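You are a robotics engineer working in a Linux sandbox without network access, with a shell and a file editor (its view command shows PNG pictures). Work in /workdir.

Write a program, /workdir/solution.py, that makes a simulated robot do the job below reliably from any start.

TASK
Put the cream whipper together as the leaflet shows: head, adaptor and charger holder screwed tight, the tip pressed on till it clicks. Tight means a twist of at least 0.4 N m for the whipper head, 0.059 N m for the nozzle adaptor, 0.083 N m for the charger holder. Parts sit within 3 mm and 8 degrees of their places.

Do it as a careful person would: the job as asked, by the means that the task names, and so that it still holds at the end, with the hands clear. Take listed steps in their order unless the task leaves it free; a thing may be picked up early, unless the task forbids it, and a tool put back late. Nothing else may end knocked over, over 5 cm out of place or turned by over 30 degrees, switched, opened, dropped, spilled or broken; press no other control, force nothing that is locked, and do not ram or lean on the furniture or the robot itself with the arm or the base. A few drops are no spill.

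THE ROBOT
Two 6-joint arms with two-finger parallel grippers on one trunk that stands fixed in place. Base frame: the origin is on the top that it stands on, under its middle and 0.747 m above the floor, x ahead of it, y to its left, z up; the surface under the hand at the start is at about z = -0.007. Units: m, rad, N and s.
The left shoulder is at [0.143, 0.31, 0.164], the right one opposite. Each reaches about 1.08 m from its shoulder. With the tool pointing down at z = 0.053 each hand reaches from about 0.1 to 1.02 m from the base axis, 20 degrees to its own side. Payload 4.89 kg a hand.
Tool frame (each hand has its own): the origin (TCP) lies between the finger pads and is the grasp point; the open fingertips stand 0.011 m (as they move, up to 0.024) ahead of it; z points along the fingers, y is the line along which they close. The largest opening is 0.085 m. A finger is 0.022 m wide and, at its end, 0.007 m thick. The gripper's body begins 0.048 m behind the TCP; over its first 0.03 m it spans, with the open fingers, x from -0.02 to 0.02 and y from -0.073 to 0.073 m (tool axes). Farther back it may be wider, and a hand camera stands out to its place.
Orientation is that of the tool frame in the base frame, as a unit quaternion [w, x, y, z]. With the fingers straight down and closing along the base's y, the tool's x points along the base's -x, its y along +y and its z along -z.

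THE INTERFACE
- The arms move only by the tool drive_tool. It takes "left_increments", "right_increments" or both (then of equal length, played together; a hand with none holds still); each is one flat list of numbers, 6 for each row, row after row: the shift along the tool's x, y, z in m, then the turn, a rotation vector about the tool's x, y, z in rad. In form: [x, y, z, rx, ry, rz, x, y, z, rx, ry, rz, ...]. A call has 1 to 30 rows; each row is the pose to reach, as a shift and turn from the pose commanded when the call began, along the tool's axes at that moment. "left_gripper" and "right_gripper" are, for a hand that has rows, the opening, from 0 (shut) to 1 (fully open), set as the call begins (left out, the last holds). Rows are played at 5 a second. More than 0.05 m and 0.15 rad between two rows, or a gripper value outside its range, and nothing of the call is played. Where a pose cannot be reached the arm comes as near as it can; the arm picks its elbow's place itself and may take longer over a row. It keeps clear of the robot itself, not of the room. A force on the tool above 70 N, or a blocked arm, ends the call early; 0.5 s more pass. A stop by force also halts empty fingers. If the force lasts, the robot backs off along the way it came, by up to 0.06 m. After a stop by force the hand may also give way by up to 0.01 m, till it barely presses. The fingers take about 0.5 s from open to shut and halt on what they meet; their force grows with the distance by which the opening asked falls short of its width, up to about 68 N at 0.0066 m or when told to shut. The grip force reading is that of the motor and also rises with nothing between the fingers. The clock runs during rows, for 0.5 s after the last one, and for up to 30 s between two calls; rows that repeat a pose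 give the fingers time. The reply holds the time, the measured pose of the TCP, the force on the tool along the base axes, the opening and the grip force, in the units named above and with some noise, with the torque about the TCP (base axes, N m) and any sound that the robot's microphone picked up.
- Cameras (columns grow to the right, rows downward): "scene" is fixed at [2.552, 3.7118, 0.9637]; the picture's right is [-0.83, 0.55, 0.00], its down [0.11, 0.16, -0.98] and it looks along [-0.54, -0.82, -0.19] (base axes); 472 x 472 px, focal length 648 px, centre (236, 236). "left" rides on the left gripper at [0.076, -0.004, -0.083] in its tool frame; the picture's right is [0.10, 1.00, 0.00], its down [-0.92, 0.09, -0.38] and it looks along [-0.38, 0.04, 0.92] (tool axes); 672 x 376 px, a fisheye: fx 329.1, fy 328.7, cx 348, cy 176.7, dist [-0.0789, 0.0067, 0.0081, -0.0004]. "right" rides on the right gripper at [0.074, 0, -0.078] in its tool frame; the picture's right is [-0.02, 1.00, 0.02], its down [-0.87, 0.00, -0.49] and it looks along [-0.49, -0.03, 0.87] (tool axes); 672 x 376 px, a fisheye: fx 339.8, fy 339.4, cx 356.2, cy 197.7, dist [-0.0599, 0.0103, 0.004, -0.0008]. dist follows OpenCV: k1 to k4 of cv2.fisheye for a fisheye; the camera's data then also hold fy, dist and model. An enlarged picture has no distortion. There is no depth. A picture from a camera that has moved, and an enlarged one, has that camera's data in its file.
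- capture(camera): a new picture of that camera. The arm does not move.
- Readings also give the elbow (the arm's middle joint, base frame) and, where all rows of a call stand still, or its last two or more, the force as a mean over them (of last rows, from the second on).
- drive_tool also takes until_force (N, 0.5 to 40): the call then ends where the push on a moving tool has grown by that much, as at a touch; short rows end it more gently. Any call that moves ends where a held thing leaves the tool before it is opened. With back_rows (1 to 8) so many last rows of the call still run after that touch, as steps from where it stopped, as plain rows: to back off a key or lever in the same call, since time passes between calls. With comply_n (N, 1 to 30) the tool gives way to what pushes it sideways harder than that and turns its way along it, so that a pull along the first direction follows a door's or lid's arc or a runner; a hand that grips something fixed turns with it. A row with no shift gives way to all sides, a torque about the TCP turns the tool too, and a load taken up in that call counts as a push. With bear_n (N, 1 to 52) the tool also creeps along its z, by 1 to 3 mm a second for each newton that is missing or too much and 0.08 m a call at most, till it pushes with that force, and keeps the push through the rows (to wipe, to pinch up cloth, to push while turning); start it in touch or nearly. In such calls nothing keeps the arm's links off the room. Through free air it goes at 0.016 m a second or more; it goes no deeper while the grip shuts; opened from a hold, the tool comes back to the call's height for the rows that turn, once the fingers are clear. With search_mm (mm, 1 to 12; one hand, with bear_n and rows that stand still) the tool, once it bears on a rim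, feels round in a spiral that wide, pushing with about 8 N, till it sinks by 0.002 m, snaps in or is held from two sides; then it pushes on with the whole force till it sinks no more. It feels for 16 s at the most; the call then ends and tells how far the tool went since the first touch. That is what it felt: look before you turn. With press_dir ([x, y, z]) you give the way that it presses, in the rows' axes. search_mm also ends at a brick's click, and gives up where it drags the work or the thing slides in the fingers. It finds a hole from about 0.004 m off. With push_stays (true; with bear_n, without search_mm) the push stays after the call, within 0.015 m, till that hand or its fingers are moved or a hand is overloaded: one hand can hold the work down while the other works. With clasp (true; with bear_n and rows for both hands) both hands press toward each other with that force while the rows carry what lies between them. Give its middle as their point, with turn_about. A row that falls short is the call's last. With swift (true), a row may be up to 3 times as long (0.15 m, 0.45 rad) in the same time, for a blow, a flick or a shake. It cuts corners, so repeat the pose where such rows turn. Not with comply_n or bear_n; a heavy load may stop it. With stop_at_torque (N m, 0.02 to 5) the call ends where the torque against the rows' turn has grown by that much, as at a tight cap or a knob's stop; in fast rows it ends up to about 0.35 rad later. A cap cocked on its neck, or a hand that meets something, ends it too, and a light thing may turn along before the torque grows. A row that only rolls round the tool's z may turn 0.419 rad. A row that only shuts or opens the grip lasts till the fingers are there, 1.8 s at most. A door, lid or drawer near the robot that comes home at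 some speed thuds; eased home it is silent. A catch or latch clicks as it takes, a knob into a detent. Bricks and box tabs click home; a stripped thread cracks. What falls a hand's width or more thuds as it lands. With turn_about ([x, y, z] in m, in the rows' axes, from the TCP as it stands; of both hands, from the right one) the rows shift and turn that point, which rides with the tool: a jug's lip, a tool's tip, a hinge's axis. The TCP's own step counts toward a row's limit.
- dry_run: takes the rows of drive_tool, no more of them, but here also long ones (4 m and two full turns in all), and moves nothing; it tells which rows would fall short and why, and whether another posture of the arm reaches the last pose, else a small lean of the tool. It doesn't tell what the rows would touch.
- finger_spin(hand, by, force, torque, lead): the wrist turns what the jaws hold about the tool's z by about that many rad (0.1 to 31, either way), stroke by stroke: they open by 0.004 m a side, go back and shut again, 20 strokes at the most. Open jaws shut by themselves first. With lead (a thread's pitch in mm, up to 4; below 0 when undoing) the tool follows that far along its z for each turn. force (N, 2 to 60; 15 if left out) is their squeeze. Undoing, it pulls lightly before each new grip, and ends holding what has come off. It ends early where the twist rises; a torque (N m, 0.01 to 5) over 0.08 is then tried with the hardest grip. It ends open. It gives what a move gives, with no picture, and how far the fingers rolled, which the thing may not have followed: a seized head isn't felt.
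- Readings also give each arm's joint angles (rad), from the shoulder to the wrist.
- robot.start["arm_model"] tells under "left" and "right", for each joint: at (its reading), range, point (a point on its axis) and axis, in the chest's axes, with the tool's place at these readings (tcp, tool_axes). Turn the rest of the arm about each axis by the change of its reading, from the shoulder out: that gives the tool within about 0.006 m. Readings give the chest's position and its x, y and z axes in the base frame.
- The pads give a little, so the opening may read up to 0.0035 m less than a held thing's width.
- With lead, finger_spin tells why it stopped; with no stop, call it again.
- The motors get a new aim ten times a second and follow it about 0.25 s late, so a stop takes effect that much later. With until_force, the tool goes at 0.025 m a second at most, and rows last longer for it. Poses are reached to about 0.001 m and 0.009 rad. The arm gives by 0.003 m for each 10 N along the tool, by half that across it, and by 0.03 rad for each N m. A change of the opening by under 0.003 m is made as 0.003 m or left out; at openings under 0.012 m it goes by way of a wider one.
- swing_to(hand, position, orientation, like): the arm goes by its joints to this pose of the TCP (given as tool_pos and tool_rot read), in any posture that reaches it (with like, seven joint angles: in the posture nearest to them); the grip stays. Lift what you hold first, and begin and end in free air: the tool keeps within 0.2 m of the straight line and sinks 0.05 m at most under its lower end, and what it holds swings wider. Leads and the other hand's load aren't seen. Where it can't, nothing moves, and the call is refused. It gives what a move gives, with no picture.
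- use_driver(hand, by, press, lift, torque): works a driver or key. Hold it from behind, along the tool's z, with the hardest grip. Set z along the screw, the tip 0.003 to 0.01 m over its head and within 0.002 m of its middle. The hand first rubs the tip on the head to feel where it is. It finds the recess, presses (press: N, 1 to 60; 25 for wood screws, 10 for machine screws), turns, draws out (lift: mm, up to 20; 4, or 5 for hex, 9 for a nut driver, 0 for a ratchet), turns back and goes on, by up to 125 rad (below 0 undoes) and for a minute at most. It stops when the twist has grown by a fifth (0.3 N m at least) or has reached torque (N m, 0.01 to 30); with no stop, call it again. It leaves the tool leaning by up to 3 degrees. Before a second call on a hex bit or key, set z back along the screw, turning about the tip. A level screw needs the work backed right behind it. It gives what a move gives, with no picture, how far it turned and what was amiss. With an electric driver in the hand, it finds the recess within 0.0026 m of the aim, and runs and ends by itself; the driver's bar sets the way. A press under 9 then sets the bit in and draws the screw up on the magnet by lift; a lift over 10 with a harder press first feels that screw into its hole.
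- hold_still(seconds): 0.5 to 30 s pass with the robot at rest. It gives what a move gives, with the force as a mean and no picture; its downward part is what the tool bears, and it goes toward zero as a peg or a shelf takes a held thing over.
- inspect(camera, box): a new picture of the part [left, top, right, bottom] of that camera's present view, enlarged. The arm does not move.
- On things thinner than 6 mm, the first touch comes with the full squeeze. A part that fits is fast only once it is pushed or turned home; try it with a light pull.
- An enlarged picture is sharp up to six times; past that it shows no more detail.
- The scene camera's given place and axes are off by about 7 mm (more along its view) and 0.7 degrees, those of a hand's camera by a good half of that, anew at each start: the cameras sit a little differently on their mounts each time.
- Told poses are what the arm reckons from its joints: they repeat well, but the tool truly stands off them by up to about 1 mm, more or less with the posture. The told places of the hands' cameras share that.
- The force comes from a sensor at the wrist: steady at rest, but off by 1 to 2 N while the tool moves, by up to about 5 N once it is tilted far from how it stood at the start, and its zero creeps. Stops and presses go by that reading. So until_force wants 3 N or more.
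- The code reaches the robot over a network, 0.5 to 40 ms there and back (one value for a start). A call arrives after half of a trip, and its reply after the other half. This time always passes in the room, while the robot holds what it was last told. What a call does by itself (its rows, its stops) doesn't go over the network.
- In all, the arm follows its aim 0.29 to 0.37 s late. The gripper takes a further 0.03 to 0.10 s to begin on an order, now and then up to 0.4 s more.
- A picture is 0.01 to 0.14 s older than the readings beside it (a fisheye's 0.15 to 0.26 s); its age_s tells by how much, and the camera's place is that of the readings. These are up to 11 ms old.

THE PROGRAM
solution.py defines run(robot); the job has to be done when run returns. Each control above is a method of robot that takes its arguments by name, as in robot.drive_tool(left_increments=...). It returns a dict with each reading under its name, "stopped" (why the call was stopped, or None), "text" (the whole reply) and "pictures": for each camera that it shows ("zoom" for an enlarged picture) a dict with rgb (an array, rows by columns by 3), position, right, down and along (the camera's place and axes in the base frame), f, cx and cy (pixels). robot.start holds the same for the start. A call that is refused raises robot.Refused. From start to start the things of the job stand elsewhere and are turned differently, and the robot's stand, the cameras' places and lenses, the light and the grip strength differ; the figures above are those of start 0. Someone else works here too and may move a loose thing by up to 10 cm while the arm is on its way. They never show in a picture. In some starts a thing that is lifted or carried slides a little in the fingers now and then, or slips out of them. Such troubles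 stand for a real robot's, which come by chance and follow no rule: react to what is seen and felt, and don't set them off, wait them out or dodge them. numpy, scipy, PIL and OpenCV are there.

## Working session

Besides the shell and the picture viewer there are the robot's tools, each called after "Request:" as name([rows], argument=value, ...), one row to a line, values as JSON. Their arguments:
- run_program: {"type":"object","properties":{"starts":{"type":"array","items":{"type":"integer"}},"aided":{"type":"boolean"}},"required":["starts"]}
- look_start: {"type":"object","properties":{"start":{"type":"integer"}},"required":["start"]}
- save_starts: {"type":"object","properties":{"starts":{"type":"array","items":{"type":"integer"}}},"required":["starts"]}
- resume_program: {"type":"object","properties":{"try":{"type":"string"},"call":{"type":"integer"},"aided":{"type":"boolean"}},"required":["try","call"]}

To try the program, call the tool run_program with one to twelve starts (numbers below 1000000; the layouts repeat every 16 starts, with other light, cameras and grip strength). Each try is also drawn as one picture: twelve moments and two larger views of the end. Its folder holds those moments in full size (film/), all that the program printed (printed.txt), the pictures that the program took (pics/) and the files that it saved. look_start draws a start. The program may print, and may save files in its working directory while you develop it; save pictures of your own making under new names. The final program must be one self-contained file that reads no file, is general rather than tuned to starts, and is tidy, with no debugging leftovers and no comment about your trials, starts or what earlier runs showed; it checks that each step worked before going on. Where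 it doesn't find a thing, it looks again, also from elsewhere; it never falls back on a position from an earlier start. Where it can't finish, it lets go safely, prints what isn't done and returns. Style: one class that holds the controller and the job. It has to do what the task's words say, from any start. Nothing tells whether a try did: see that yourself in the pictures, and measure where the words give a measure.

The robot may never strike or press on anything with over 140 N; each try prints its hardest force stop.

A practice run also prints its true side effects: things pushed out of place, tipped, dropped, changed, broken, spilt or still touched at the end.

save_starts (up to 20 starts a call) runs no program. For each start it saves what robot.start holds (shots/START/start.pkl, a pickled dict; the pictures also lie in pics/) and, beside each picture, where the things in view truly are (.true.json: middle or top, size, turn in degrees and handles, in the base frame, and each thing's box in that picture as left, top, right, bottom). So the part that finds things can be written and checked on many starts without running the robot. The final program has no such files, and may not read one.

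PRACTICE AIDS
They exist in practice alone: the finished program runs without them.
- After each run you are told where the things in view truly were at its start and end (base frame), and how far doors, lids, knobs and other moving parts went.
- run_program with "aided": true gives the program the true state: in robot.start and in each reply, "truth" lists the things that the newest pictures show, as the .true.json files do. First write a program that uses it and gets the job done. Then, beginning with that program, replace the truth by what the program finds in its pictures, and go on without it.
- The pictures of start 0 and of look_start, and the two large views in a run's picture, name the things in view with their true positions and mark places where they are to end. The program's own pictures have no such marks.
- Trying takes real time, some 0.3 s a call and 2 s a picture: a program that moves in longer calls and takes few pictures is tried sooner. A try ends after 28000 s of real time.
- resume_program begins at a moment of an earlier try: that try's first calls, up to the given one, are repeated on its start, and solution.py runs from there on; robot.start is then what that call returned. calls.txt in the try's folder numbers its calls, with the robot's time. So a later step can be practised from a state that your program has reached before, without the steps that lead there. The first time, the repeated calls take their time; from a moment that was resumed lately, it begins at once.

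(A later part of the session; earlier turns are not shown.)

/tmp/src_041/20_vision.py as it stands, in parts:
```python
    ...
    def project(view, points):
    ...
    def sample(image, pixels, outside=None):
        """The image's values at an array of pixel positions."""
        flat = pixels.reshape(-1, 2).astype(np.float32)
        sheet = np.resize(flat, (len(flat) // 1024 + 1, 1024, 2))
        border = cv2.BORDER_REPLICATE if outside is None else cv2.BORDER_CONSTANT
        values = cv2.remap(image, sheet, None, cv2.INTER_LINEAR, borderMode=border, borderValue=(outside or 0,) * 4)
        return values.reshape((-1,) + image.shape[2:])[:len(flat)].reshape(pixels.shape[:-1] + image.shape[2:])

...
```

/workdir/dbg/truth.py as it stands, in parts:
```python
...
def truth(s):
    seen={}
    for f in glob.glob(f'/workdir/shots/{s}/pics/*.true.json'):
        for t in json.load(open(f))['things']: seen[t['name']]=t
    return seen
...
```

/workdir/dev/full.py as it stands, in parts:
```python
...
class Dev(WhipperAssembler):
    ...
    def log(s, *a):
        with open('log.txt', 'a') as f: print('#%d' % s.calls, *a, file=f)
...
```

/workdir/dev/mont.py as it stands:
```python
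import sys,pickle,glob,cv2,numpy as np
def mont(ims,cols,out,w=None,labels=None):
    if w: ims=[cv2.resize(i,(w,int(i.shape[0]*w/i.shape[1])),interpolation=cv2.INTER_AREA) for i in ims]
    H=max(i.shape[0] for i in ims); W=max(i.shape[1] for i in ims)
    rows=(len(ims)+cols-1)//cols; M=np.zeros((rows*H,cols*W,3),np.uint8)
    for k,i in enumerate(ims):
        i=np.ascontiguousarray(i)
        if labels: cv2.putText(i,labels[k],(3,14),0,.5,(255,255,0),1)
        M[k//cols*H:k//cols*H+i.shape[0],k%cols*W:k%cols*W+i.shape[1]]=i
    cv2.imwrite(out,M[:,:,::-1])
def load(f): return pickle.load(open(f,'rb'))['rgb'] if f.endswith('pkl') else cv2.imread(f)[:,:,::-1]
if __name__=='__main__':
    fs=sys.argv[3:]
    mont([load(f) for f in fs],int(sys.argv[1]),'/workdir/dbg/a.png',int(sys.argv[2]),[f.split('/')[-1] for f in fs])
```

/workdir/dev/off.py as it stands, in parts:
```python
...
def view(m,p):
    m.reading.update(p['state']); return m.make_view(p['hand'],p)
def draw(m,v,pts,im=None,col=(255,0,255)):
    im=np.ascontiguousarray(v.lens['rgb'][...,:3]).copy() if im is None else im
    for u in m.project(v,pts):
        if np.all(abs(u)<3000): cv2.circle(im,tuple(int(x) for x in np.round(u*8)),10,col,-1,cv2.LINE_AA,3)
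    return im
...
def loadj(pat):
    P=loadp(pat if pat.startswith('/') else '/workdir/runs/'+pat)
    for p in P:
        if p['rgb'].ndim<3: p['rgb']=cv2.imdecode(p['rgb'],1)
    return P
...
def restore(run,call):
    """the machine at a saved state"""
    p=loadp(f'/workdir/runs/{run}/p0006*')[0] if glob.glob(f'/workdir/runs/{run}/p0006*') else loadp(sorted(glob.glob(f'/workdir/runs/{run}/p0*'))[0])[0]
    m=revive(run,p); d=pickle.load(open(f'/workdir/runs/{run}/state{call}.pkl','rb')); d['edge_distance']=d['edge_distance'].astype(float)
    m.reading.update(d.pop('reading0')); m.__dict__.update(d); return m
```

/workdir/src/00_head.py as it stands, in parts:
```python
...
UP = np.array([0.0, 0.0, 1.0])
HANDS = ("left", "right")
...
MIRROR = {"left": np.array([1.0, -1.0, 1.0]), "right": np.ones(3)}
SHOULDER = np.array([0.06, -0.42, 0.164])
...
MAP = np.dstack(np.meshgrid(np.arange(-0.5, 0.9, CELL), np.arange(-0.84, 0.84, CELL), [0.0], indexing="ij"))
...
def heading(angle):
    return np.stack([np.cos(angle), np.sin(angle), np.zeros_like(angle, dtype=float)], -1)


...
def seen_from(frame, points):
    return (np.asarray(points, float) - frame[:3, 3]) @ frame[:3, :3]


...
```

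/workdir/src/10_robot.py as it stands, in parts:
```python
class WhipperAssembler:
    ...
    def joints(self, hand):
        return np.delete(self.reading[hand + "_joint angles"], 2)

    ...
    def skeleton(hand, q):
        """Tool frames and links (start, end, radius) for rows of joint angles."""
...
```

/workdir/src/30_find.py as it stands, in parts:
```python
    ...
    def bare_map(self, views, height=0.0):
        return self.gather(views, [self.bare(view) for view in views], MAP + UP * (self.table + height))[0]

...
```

```bash
cd /workdir; cat src/30_find.py
```

```text
    # ------------------------------------------------------------------ the survey of the table

    def look_round(self, hand, point):
        """Wide pictures to all sides, with the tool at a point."""
        views = []
        q = np.fmax.reduce(self.solve(hand, pose(point, -UP, heading(np.arange(3.0)))))
        for q[5] in np.linspace(-2.5, 2.5, 5) * (1 if self.joints(hand)[5] < 0 else -1):
            if self.travel(hand, q):
                self.rest()
                views.append(self.look(hand))
        return views

    def cover(self, view, balls):
        """The part of a wide picture that balls take up."""
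        mask = np.zeros(view.size[::-1], np.uint8)
        rays = balls[:, :3] - view.camera[:3, 3]
        ahead = rays @ view.camera[:3, 2] > 0.13
        discs = pose(balls[ahead, :3], rays[ahead])
        ring = heading(np.arange(10) * np.pi / 5)
        rims = discs[:, None, :3, 3] + np.einsum("nij,kj->nki", discs[:, :3, :3], ring) * balls[ahead, 3, None, None]
        for rim in np.round(self.project(view, rims)).astype(np.int32):
            cv2.fillConvexPoly(mask, rim, 1)
        return mask > 0

    def robot_cover(self, view):
        """The part of a wide picture that shows the robot, or nothing."""
        mask = self.cover(view, np.vstack([self.mast()] + [self.arm_balls(hand) for hand in HANDS])).astype(np.uint8)
        for low, high in self.hand_boxes(view.hand, view.opening)[:9]:
            points = placed(view.tool, grid(*np.linspace(low - MM, high + MM, 5).T))
            cv2.fillConvexPoly(mask, cv2.convexHull(self.project(view, points).astype(np.int32)), 1)
        rows, columns = np.indices(mask.shape)
        return (mask > 0) | (np.hypot(columns - view.lens["cx"], rows - view.lens["cy"]) > 0.98 * view.lens["f"])

    @staticmethod
    def bare(view):
        """Where a view shows the table's own colour."""
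        red, blue, light = np.moveaxis(cv2.GaussianBlur(view.tone, (0, 0), 0.8), -1, 0)
        return (red > -0.09) & (red < 0.05) & (np.abs(blue) < 0.07) & (light > -0.6) & (light < 0.35)

    def gather(self, views, images, points):
        """At points, the mean of the views' images, and how many of the views see each point."""
        total, count = np.zeros(points.shape[:-1]), np.zeros(points.shape[:-1])
        for view, image in zip(views, images):
            layers = np.dstack([image * view.clear, view.clear]).astype(np.float32)
            value, seen = np.moveaxis(self.sample(layers, self.project(view, points), outside=0), -1, 0)
            total, count = total + value, count + seen
        return total / np.maximum(count, 0.5), count

    def bare_map(self, views, height=0.0):
        return self.gather(views, [self.bare(view) for view in views], MAP + UP * (self.table + height))[0]

    def on_map(self, image, points):
        return self.sample(image.astype(np.float32), (points - MAP[0, 0])[..., 1::-1] / CELL, outside=0)

    def rule_out(self, views, balls):
        """Leaves out of the views what is already accounted for."""
        for view in views:
            view.clear &= ~self.cover(view, balls + [0, 0, 0, 0.004])

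    def find_leaflet(self, views):
        """Finds the leaflet's stand by its straight foot, with bare table before it and at both ends."""
        bare = self.bare_map(views)
        cells = np.dstack(np.meshgrid(np.arange(0, 0.8, CELL), np.arange(-0.8, 0.8, CELL), [self.table], indexing="ij"))
        best = None
        for angle in np.radians(np.arange(-100, 100, 1.5)):
            frame = motion(turn=UP * angle)
            turned = self.on_map(bare, placed(frame, cells))
            strip, patch = ndimage.uniform_filter(turned, (5, 95)), ndimage.uniform_filter(turned, 5)
            ends = np.minimum(np.roll(patch, 62, 1), np.roll(patch, -62, 1))
            score = (np.roll(strip, 5, 0) - strip - np.roll(strip, -10, 0) + 0.5 * ends)[5:]
            row, column = np.unravel_index(np.argmax(score), score.shape)
            if best is None or score.max() > best[0]:
                covered = column - 65 + np.nonzero(turned[row + 6, column - 65:column + 66] < 0.3)[0]
                best = score.max(), frame[:3, 0], placed(frame, cells[row + 2, covered])
        score, back, foot = best
        if score < 0.7:
            raise RuntimeError("the leaflet is not in sight")
        width = np.linalg.norm(foot[-1] - foot[0])
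        sheet = foot[0] + grid(np.linspace(0, 1, 22), np.linspace(0, 1, 17)) @ [foot[-1] - foot[0],
                                                                                 width * (0.44 * back + 0.63 * UP)]
        self.leaflet = np.column_stack([sheet + 0.008 * back, np.full(len(sheet), 0.016)])
        return back

    def find_table(self, views, back):
        """Finds how far the table reaches, and the wall behind the leaflet."""
        labels = ndimage.label(ndimage.binary_opening(self.bare_map(views) > 0.6, iterations=3))[0]
        region = labels == 1 + np.argmax(np.bincount(labels.ravel())[1:])
        top = np.zeros(region.shape, np.uint8)
        cv2.fillConvexPoly(top, cv2.convexHull(np.argwhere(region)[:, ::-1].astype(np.int32)), 1)
        self.edge_distance = ndimage.distance_transform_edt(top) * CELL
        normals = heading(np.arctan2(back[1], back[0]) + np.linspace(-0.3, 0.3, 41))
        normal = normals[np.argmin((MAP[region] @ normals.T).max(0))]
        above = ndimage.binary_opening(self.bare_map(views, 0.1) * top > 0.6, iterations=2)
        self.walls = [(normal, np.percentile(MAP[above] @ normal, 99.9) - 0.01)]

    def find_clutter(self, views):
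        """Fills with balls whatever else lies or stands on the table."""
        self.clutter = np.zeros((0, 4))
        images = [(view.tone[..., 0] > 0.07) | (view.tone[..., 2] < -0.7) for view in views]
        from_plates = ndimage.distance_transform_edt(self.floor(MAP) == self.table) * CELL
        in_reach = (np.linalg.norm(MAP, axis=2) < 0.78) & (MAP[..., 0] > -0.05)
        for height in (0.015, 0.058):
            share, count = self.gather(views, images, MAP + UP * (self.table + height))
            inside = in_reach & (self.edge_distance > 1.8 * height) & (from_plates > 0.8 * height)
            solid = ndimage.binary_opening((share > 0.75) & (count > 1.5) & inside)
            labels = ndimage.label(solid)[0]
            solid &= np.bincount(labels.ravel())[labels] > 35
            levels = self.table + np.arange(height - 0.005, 0, -0.012)
            points = MAP[::2, ::2][solid[::2, ::2]][:, None] + UP * levels[:, None]
            balls = np.insert(points.reshape(-1, 3), 3, 0.007, axis=1)
            self.clutter = np.vstack([self.clutter, balls])
            self.rule_out(views, balls)

    def sightings(self, name, views):
        """Points at which the views may show a part, the likeliest first."""
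        radius, length = self.radius(name), self.length(name)
        bare, count = self.gather(views, [self.bare(view) for view in views], MAP + UP * self.table)
        seen = (count > 0.5) & (self.floor(MAP) == self.table)
        apart = ndimage.uniform_filter(bare * seen, 30) / (ndimage.uniform_filter(1.0 * seen, 30) + 0.05)
        if name in ("bottle", "head"):
            images, heights = [~self.bare(view) for view in views], [length, 0.04]
        else:
            images = [ndimage.grey_closing(self.likeness(name, view.tone), 7) for view in views]
            heights = [min(radius, length), 0.7 * length]
        scores = []
        for height, weight in zip(heights, (1, 0.7)):
            share, count = self.gather(views, images, MAP + UP * (self.table + height))
            share = share * count / (count + 0.5)
            blur = min(radius, 0.02) * 0.55 / CELL
            scores.append(weight * (ndimage.gaussian_filter(share, blur) - ndimage.gaussian_filter(share, 3 * blur + 4)))
        score = np.max(scores, 0) * np.minimum(apart, 0.6) * (self.edge_distance > 0)
        score[self.floor(MAP) > self.table] *= 0.3
        peaks = (score == ndimage.maximum_filter(score, 15)) & (score > max(0.02, 0.3 * score.max()))
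        points = []
        for peak in np.argwhere(peaks)[np.argsort(-score[peaks])[:4]]:
            near = np.linalg.norm(MAP - MAP[tuple(peak)], axis=2) < max(length, 2 * radius) * 0.6
            weights = np.maximum(score[near] - 0.6 * score[tuple(peak)], 0)
            points.append(np.average(MAP[near], 0, weights) + UP * self.table)
        return points

    # ------------------------------------------------------------------ close looks

    def viewpoints(self, hand, point, height, without):
        """Two postures from which a camera sees a point from opposite sides, and how good they are."""
        lean, bearing, roll = grid([0, 0.35, 0.7], np.arange(8) * np.pi / 4, np.arange(12) * np.pi / 6)[84:].T
        along = heading(bearing) * np.tan(lean)[:, None] - UP
        frames = pose(point - along * height, along, heading(roll))
        q = self.solve(hand, frames)
        other_arm = self.standing_by(OTHER[hand])
        room = self.clearance(hand, q, np.vstack([self.surroundings(), other_arm]), OPEN)
        frames, q, lean, room = (values[room > 0.008] for values in (frames, q, lean, room))
        if len(q) < 2:
            return -np.inf, None
        rays = unit((frames @ self.mount[hand])[:, :3, 3] - point)
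        balls = np.vstack([self.surroundings(without), other_arm])
        nearest = np.clip(rays @ (balls[:, :3] - point).T, 0.03, height)[..., None] * rays[:, None]
        sight = (np.linalg.norm(point + nearest - balls[:, :3], axis=2) - balls[:, 3]).min(1)
        merit = 30 * np.minimum(room, 0.025) + 30 * np.minimum(sight, 0.02) - lean
        merit += self.random.normal(size=len(q)) * self.variety
        pairs = (merit[:, None] + merit - 0.5 * frames[:, :3, 0] @ frames[:, :3, 0].T
                 + 2 * np.minimum(np.linalg.norm(rays[:, None] - rays, axis=2), 0.5)
                 - 0.03 * (np.abs(q - self.joints(hand)).sum(1)[:, None] + np.abs(q[:, None] - q).sum(2)))
        return pairs.max(), q[list(np.unravel_index(np.argmax(pairs), pairs.shape))]

    def look_at(self, point, radius, height, without=()):
        """Enlarged pictures of a ball round a point from two sides, by the hand that gets there best."""
        options = [(*self.viewpoints(hand, point, height, without), hand) for hand in HANDS if not self.held[hand]]
        _, postures, hand = max(options, key=lambda option: option[0])
        if postures is None:
            raise RuntimeError("no camera gets near enough")
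        self.park(OTHER[hand])
        views = []
        for q in postures:
            self.go(hand, q, low=True)
            self.set_jaws(hand, OPEN)
            views.append(self.zoom(hand, point, radius))
        return views

    def attitudes(self, name):
        """The ways in which a part can come to rest, as frames with its middle over the origin."""
        ups = {"bottle": [UP, (1, 0, 0)], "gasket": [UP, -UP, (1, 0, 0), (0.4, 0, 1), (0.4, 0, -1)],
               "head": [UP, -UP, (0, 0.4, -1), (0, -0.4, -1), *heading(np.radians(np.arange(-30, 211, 30)))]}
        frames = []
        for up in ups.get(name, [UP, -UP, (1, 0, 0)]):
            frame = np.linalg.inv(pose(UP * self.length(name) / 2, up, (0.1, 1, 0.2)))
            frame = shifted(frame, -UP * self.lowest_point(name, frame))
            turns = 1 if name != "head" and abs(frame[2, 2]) > 0.99 else 18 if name in ("head", "gasket") else 60
            frames += [motion(turn=UP * angle) @ frame for angle in np.arange(turns) * 2 * np.pi / turns]
        return frames

    def edge_maps(self, name, view):
        """For eight directions, a reduced picture of how near an edge is that might be the part's."""
        def reduced(image):
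            return cv2.resize(image, None, fx=1 / 3, fy=1 / 3, interpolation=cv2.INTER_AREA)

        down, across = np.gradient(reduced(view.colour), axis=(0, 1))
        like = self.likeness(name, reduced(view.tone))
        weight = 1 if like is None else 0.2 + 0.8 * cv2.dilate(like, np.ones((5, 5)))
        maps = []
        for x, y, _ in heading(np.arange(8) * np.pi / 8):
            slope, askew = (np.linalg.norm(a * across + b * down, axis=2) for a, b in ((x, y), (y, -x)))
            strength = np.maximum(slope - 1.2 * askew - 1, 0)
            maps.append(cv2.GaussianBlur(cv2.dilate(weight * strength / (strength + 5), np.ones((3, 3))), (0, 0), 1.2))
        return np.pad(maps, ((0, 0), (1, 1), (1, 1)))

    def rough_matches(self, name, views, point):
        """The resting frames near a point in which a part's outline best matches the views' edges."""
        steps = np.arange(-15, 16) * 1.5 * MM
        shifts = grid(steps, steps, [0, 0.007, 0.014])
        maps = [self.edge_maps(name, view) for view in views]
        matches = []
        for frame in shifted(np.array(self.attitudes(name)), point):
            score = np.zeros(len(shifts))
            for view, edges in zip(views, maps):
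                points, tangents, _, _ = self.outline(self.solids(name), view, frame @ np.diag([MM * self.scale] * 3 + [1]))
                points, tangents = points[::2], tangents[::2]
                pixels = self.project(view, points)
                x, y = (self.project(view, points + 0.01 * tangents) - pixels).T
                direction = np.round(np.arctan2(-x, y) * 8 / np.pi).astype(int) % 8
                slopes = np.array([self.project(view, points + MM * axis) - pixels for axis in np.eye(3)]) / MM
                cells = np.clip((pixels + np.tensordot(shifts, slopes, 1) + 3.5) / 3, 0, view.size // 3 + 1).astype(int)
                score += edges[direction, cells[..., 1], cells[..., 0]].sum(1) / (len(points) + 10)
            score *= np.where(shifts[:, 2] > 0, 0.85, 1)
            matches.append((score.max(), shifted(frame, shifts[np.argmax(score)])))
        return [frame for _, frame in sorted(matches, key=lambda match: -match[0])[:4]]

    def refine(self, name, views, frame, loose=False, sizing=0.0):
        """Fits a part that rests on the table or, if loose, may lean on something."""
        turn = 0.08 if name == "head" or abs(frame[2, 2]) < 0.999 else 0
        spread = [2 * MM, 2 * MM, 2 * MM * loose, 0.1 * loose, 0.1 * loose, turn, sizing]
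        return self.fit_part(views, name, frame, pose(self.middle(name, frame)), spread)

    def recognise(self, name, views, point):
        """A part's frame near a point, the quality of its fit and its scale."""
        sizing = 0.03 if name == "gasket" and "bottle" not in self.parts else 0
        fits = [self.refine(name, views, frame, sizing=sizing) for frame in self.rough_matches(name, views, point)]
        flat = max(fits, key=lambda fit: fit[1] * (1 if self.lowest_point(name, fit[0]) < self.table + 3 * MM else 0.85))
        leaning = self.refine(name, views, flat[0], loose=True, sizing=sizing)
        possible = self.lowest_point(name, leaning[0]) > self.table - 1.5 * MM
        return leaning if possible and 0.8 * leaning[1] > flat[1] else flat

    def examine(self, name, point):
        """Takes a close look at a place; tells whether the part rests there."""
        middle = point + UP * (0.07 if name == "bottle" else 0.015)
        try:
            views = self.look_at(middle, max(self.length(name) / 2, 1.2 * self.radius(name)) + 0.022, 0.15)
        except RuntimeError:
            return False
        frame, quality, scale = self.recognise(name, views, point)
        if quality > LEAST_FIT[name]:
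            self.scale = scale
            self.note(name, frame)
        return name in self.parts

    def find(self, name, views):
        """Examines the places where the views may show a part; tells whether it is at one of them."""
        return any(self.examine(name, point) for point in self.sightings(name, views))

    def search(self, name):
        """Looks for a part where it was last, then from above that place, then from elsewhere."""
        lookouts = grid([0.15, 0.45], [-0.35, 0.0, 0.35], [0.38])
        lookouts[:, :2] += self.random.normal(size=(6, 2)) * 0.15 * self.variety
        if name in self.last_seen:
            last = self.last_seen[name]
            if last[2] < self.table + 0.03 and self.examine(name, np.r_[last[:2], self.table]):
                return True
            if self.hold is not None and name in SEATS and np.linalg.norm((last - self.seat(name, 2))[:2]) < 0.02:
                if self.examine(name, self.seat(name, 2)):
                    return True
            lookouts = np.vstack([np.r_[last[:2], 0.32], lookouts[np.argsort(np.linalg.norm(lookouts - last, axis=1))]])
        for point in lookouts:
            free = [hand for hand in HANDS if not self.held[hand]]
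            hand = min(free, key=lambda hand: abs(np.linalg.norm((point - SHOULDER * MIRROR[hand])[:2]) - 0.55))
            self.park(OTHER[hand])
            self.set_jaws(hand, OPEN)
            views = self.look_round(hand, point)
            self.rule_out(views, self.surroundings())
            if len(views) > 1 and self.find(name, views):
                return True
        return False

    def note(self, name, frame):
        """Notes where a part is; what is fitted together moves as one."""
        self.parts[name] = frame
        if name in self.fitted:
            bottle = frame @ np.linalg.inv(self.fitted[name])
            self.parts.update({part: bottle @ local for part, local in self.fitted.items()})

    def forget(self, name):
        for part in self.fitted if name in self.fitted else [name]:
            frame = self.parts.pop(part)
            self.last_seen[part] = np.r_[self.middle(part, frame)[:2], self.lowest_point(part, frame)]

    def zoom_on(self, hand, name, frame):
        self.rest()
        return self.zoom(hand, self.middle(name, frame), max(0.6 * self.length(name), 1.5 * self.radius(name)) + 0.008)

    def sight(self, hand, name):
        """Measures a part afresh from where the hand is, and makes sure that it has stayed in place."""
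        before = self.parts[name]
        frame, quality, _ = self.refine(name, [self.zoom_on(hand, name, before)], before)
        if quality < LEAST_FIT[name] or np.linalg.norm(self.middle(name, frame) - self.middle(name, before)) > 5 * MM:
            self.forget(name)
            raise RuntimeError(f"the {name} is no longer where it was")
        self.note(name, frame)

    def measure(self, name):
        """Sees from two sides exactly where the top of the bottle, or the head on it, is."""
        frame = self.parts[name]
        top = placed(frame, UP * self.length(name))
        stacked = [part for part in self.parts if part in self.fitted or self.on_seat(part)]
        summit = max(self.parts[part][2, 3] + self.length(part) for part in stacked)
        views = self.look_at(top + UP * 0.01, 0.048, max(summit - top[2] + 0.03, 0.055), stacked)
        spread = [2 * MM, 2 * MM, 1.5 * MM, 0, 0, 0.1 * (name == "head"), 0]
        starts = [frame @ motion(turn=UP * angle) for angle in (0, -0.35, 0.35)[:3 if name == "head" else 1]]
        frame, quality, _ = max((self.fit_part(views, name, start, pose(top), spread) for start in starts),
                                key=lambda fit: fit[1])
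        if quality < 0.7 * LEAST_FIT[name]:
            raise RuntimeError(f"the {name} can't be made out")
        self.note(name, frame)
```

```bash
cd /workdir/dev; cat > /tmp/a.py <<'E'
exec(open('off.py').read())
run='067_start105'
m=restore(run,142); h='left'; W=m.walls; print(m.truth['leaflet']); q=m.joints(h); F,L=m.skeleton(h,q)
P=[p for p in loadj(run+'/p*calibrate*') if 'dist' in p and p['hand']=='left']
ims=[]
for p in P:
    v=view(m,p); n,d=W[0]; t=np.cross(UP,n)
    pts=np.array([n*d+t*s+UP*z for s in np.arange(-.8,.8,.02) for z in (0,.1,.3)])
    im=draw(m,v,pts); im=draw(m,v,np.vstack([np.linspace(a[0],b[0],10) for a,b,r in L[4:6]]),im,(0,255,0)); ims.append(im)
    cv2.imwrite(f'/tmp/w{len(ims)}.png',im[...,::-1])
E
python3 - < /tmp/a.py; python3 mont.py 2 672 /tmp/w[1-5].png
```

```text
{'name': 'leaflet', 'centre': [0.499, -0.03, 0.131], 'size': [0.424, 0.194, 0.268], 'yaw': -46.0, 'tilt': 0, 'foot_top_z': [-0.003, 0.265]}
```

View /workdir/dbg/a.png

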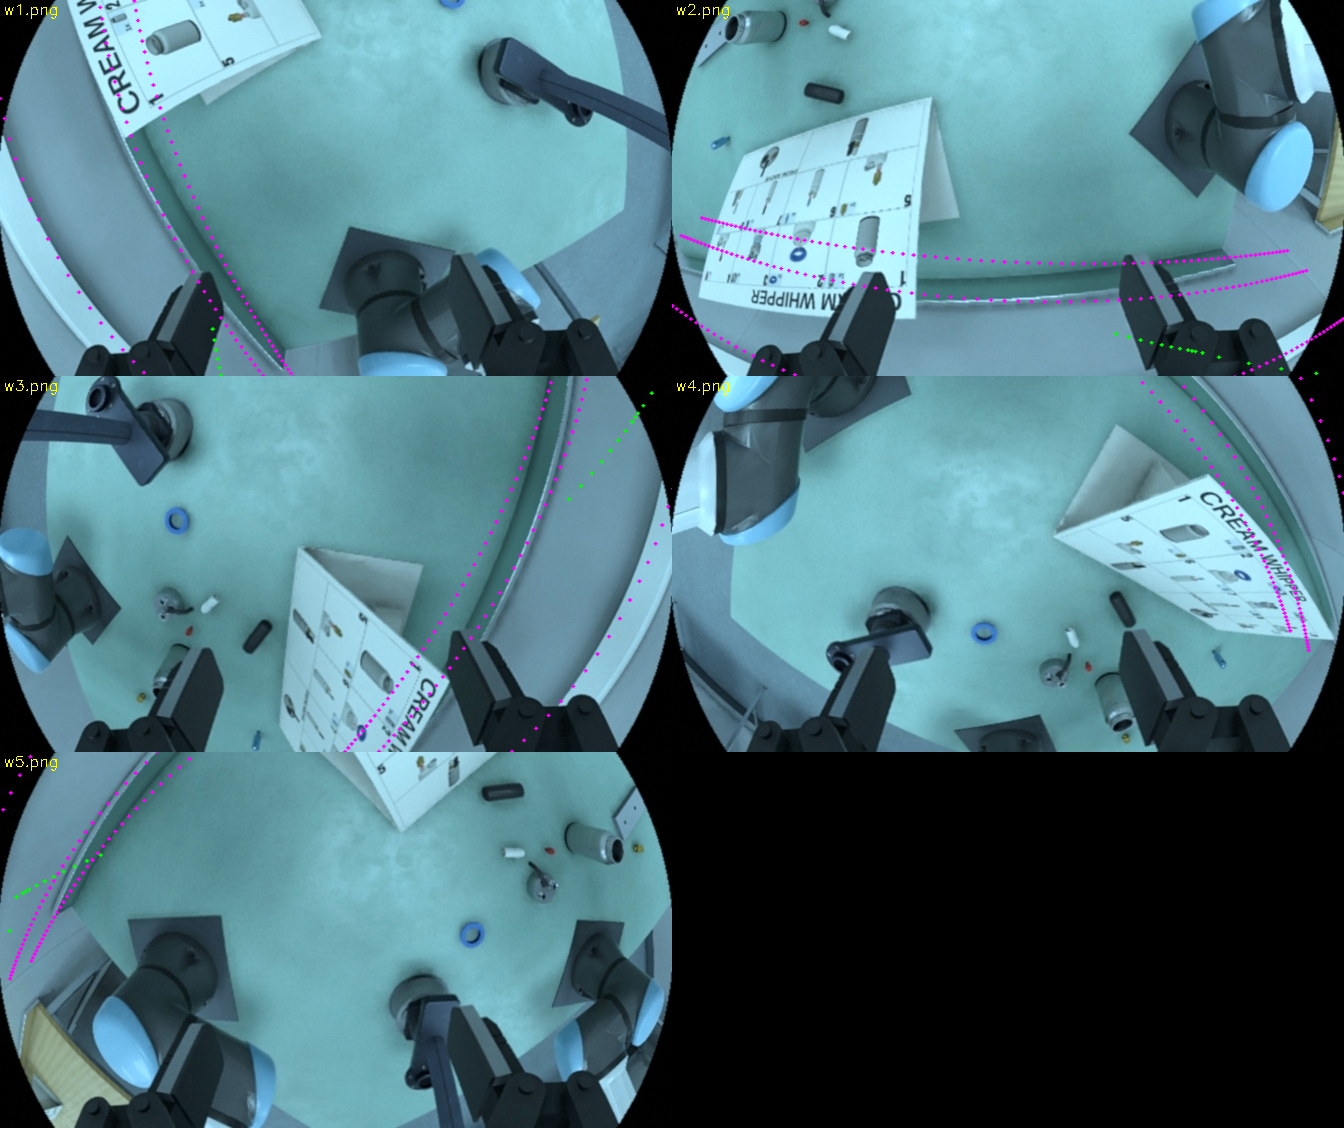

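```bash
cd /workdir/dev; cat > /tmp/a.py <<'E'
exec(open('off.py').read())
import sys
out=[]
for run in ['067_start%d'%n for n in (96,98,99,100,101,102,103,104,105,107,108,110)]:
    c=sorted(int(f.split('state')[1][:-4]) for f in glob.glob(f'/workdir/runs/{run}/state*.pkl'))[0]
    m=restore(run,c); n,d=m.walls[0]; t=np.cross(UP,n); print(run,n,d,[ (h,round(d-(SHOULDER*MIRROR[h])@n,3)) for h in HANDS])
    P=[p for p in loadj(run+'/p*calibrate*') if 'dist' in p]
    V=[view(m,p) for p in P]
    # wall elevation
    S,Z=np.meshgrid(np.arange(1,-1,-.004),np.arange(.6,-.05,-.004)); pts=n*(d+.02)+S[...,None]*t+Z[...,None]*UP
    tot=np.zeros(pts.shape); w=np.zeros(pts.shape[:2])
    for v in V:
        px=m.project(v,pts); ok=m.sample((v.clear|(v.lens['rgb'].mean(2)>90)).astype(np.float32),px,0)*(seen_from(v.camera,pts)[...,2]>0.05)
        ok=ok/np.linalg.norm(pts-v.camera[:3,3],axis=2)**12
        tot+=m.sample(v.lens['rgb'].astype(np.float32),px)*ok[...,None]; w+=ok
    cv2.imwrite(f'/tmp/w_{run[9:]}.png',(tot/(w[...,None]+1e-9)).astype(np.uint8)[...,::-1])
E
python3 - < /tmp/a.py; python3 mont.py 3 500 /tmp/w_*.png
```

```text
067_start96 [ 0.6449 -0.7643  0.    ] 0.5042746052995759 [('left', np.float64(0.787)), ('right', np.float64(0.145))]
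067_start98 [0.9996 0.0273 0.    ] 0.782548801353215 [('left', np.float64(0.711)), ('right', np.float64(0.734))]
067_start99 [0.7321 0.6812 0.    ] 0.5149140088995021 [('left', np.float64(0.185)), ('right', np.float64(0.757))]
067_start100 [1.     0.0011 0.    ] 0.8347591686973671 [('left', np.float64(0.774)), ('right', np.float64(0.775))]
067_start101 [0.7402 0.6724 0.    ] 0.5271063653984478 [('left', np.float64(0.2)), ('right', np.float64(0.765))]
067_start102 [0.7759 0.6308 0.    ] 0.5515679813201435 [('left', np.float64(0.24)), ('right', np.float64(0.77))]
067_start103 [0.6764 0.7365 0.    ] 0.47806192869923864 [('left', np.float64(0.128)), ('right', np.float64(0.747))]
067_start104 [0.9962 0.0872 0.    ] 0.7473704687178013 [('left', np.float64(0.651)), ('right', np.float64(0.724))]
067_start105 [0.8562 0.5167 0.    ] 0.5416056213727221 [('left', np.float64(0.273)), ('right', np.float64(0.707))]
067_start107 [0.7086 0.7056 0.    ] 0.5107928053145748 [('left', np.float64(0.172)), ('right', np.float64(0.765))]
067_start108 [0.7625 0.6469 0.    ] 0.5493462071268875 [('left', np.float64(0.232)), ('right', np.float64(0.775))]
067_start110 [0.7422 0.6701 0.    ] 0.4931449302137879 [('left', np.float64(0.167)), ('right', np.float64(0.73))]
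```

View /workdir/dbg/a.png

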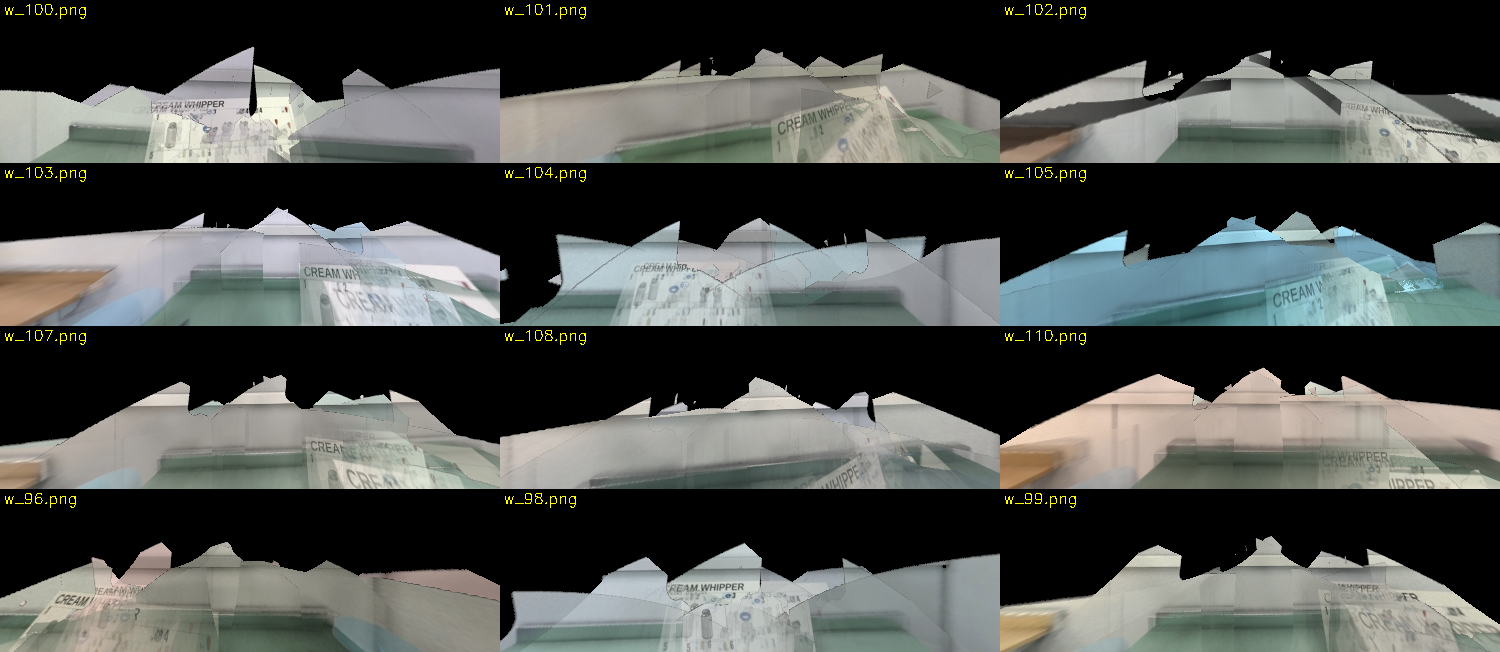

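```bash
cd /workdir/dev; cat > /tmp/a.py <<'E'
exec(open('off.py').read())
import sys
out=[]
for run in ['067_start%d'%n for n in (96,98,99,100,101,102,103,104,105,107,108,110)]:
    c=sorted(int(f.split('state')[1][:-4]) for f in glob.glob(f'/workdir/runs/{run}/state*.pkl'))[0]
    m=restore(run,c); n0,d0=m.walls[0]; yaw=m.truth['leaflet']['yaw']
    P=[p for p in loadj(run+'/p*calibrate*') if 'dist' in p]
    V=[view(m,p) for p in P]
    top=m.edge_distance>0
    normals=heading(np.arctan2(n0[1],n0[0])+np.linspace(-.3,.3,61))
    above=MAP[ndimage.binary_opening(m.bare_map(V,0.1)*top>0.6,iterations=2)]
    reach=np.sort(above@normals.T,axis=0); b=np.argmin(reach[-20]-reach[-400]); n=normals[b]; d=reach[-20,b]
    print(run,'leaflet',yaw+90,'old %.1f %.3f new %.1f %.3f'%(np.degrees(np.arctan2(n0[1],n0[0])),d0,np.degrees(np.arctan2(n[1],n[0])),d),'leaflet to wall %.3f'%(d-np.array(m.truth['leaflet']['centre'])@n),[round(d-(SHOULDER*MIRROR[h])@n,3) for h in HANDS])
    t=np.cross(UP,n)
    S,Z=np.meshgrid(np.arange(1,-1,-.004),np.arange(.6,-.05,-.004)); pts=n*(d)+S[...,None]*t+Z[...,None]*UP
    tot=np.zeros(pts.shape); w=np.zeros(pts.shape[:2])
    for v in V:
        px=m.project(v,pts); ok=m.sample((v.clear|(v.lens['rgb'].mean(2)>90)).astype(np.float32),px,0)*(seen_from(v.camera,pts)[...,2]>0.05)
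        ok=ok/np.linalg.norm(pts-v.camera[:3,3],axis=2)**12
        tot+=m.sample(v.lens['rgb'].astype(np.float32),px)*ok[...,None]; w+=ok
    cv2.imwrite(f'/tmp/w_{run[9:]}.png',(tot/(w[...,None]+1e-9)).astype(np.uint8)[...,::-1])
    if run[9:] in ('103','107','110'):
        # cross-section: edges of each view, averaged along the wall
        D,Z=np.meshgrid(np.arange(-.15,.1,.0005),np.arange(.42,-.03,-.001)); acc=np.zeros(D.shape)
        for v in V:
            if v.hand!='left': continue
            g=np.log(v.lens['rgb'].mean(2).astype(np.float32)+10); tt=0; ww=0
            for s in np.arange(-.15,.15,.02)+v.camera[:3,3]@t:
                p=(d+D)[...,None]*n+s*t+Z[...,None]*UP; px=m.project(v,p); ok=m.sample(cv2.erode((v.lens['rgb'].mean(2)>60).astype(np.float32),np.ones((9,9))),px,0)*(seen_from(v.camera,p)[...,2]>0.02)
                gz=np.abs(np.gradient(m.sample(g,px),axis=0)); tt=tt+gz*ok; ww=ww+ok
            acc+=tt/(ww+1)
        im=np.dstack([np.clip(acc*3000,0,255).astype(np.uint8)]*3).copy()
        for x in (-.1,-.05,0,.05): im[::6,int((x+.15)/.0005)]=(0,255,255)
        for z in (0,.1,.2,.3,.4): im[int((.42-z)/.001),::6]=(0,255,255)
        cv2.imwrite(f'/tmp/w_z{run[9:]}.png',im)
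E
python3 - < /tmp/a.py; python3 mont.py 3 500 /tmp/w_*.png
```

```text
067_start96 leaflet -55.0 old -49.8 0.504 new -54.4 0.514 leaflet to wall 0.188 [np.float64(0.821), np.float64(0.138)]
067_start98 leaflet 5.0 old 1.6 0.783 new 4.4 0.775 leaflet to wall 0.157 [np.float64(0.682), np.float64(0.747)]
067_start99 leaflet 39.0 old 42.9 0.515 new 44.1 0.520 leaflet to wall 0.142 [np.float64(0.185), np.float64(0.769)]
067_start100 leaflet 4.0 old 0.1 0.835 new -4.5 0.789 leaflet to wall 0.131 [np.float64(0.763), np.float64(0.696)]
067_start101 leaflet 58.0 old 42.2 0.527 new 38.8 0.547 leaflet to wall 0.109 [np.float64(0.237), np.float64(0.763)]
067_start102 leaflet 25.0 old 39.1 0.552 new 36.8 0.560 leaflet to wall 0.143 [np.float64(0.26), np.float64(0.764)]
067_start103 leaflet 44.0 old 47.4 0.478 new 46.9 0.486 leaflet to wall 0.116 [np.float64(0.138), np.float64(0.751)]
067_start104 leaflet 6.0 old 5.0 0.747 new 6.1 0.755 leaflet to wall 0.125 [np.float64(0.651), np.float64(0.74)]
067_start105 leaflet 44.0 old 31.1 0.542 new 35.7 0.504 leaflet to wall 0.117 [np.float64(0.211), np.float64(0.701)]
067_start107 leaflet 38.0 old 44.9 0.511 new 48.9 0.514 leaflet to wall 0.172 [np.float64(0.158), np.float64(0.791)]
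067_start108 leaflet 58.0 old 40.3 0.549 new 43.7 0.525 leaflet to wall 0.163 [np.float64(0.191), np.float64(0.772)]
067_start110 leaflet 41.0 old 42.1 0.493 new 42.1 0.507 leaflet to wall 0.234 [np.float64(0.181), np.float64(0.744)]
```

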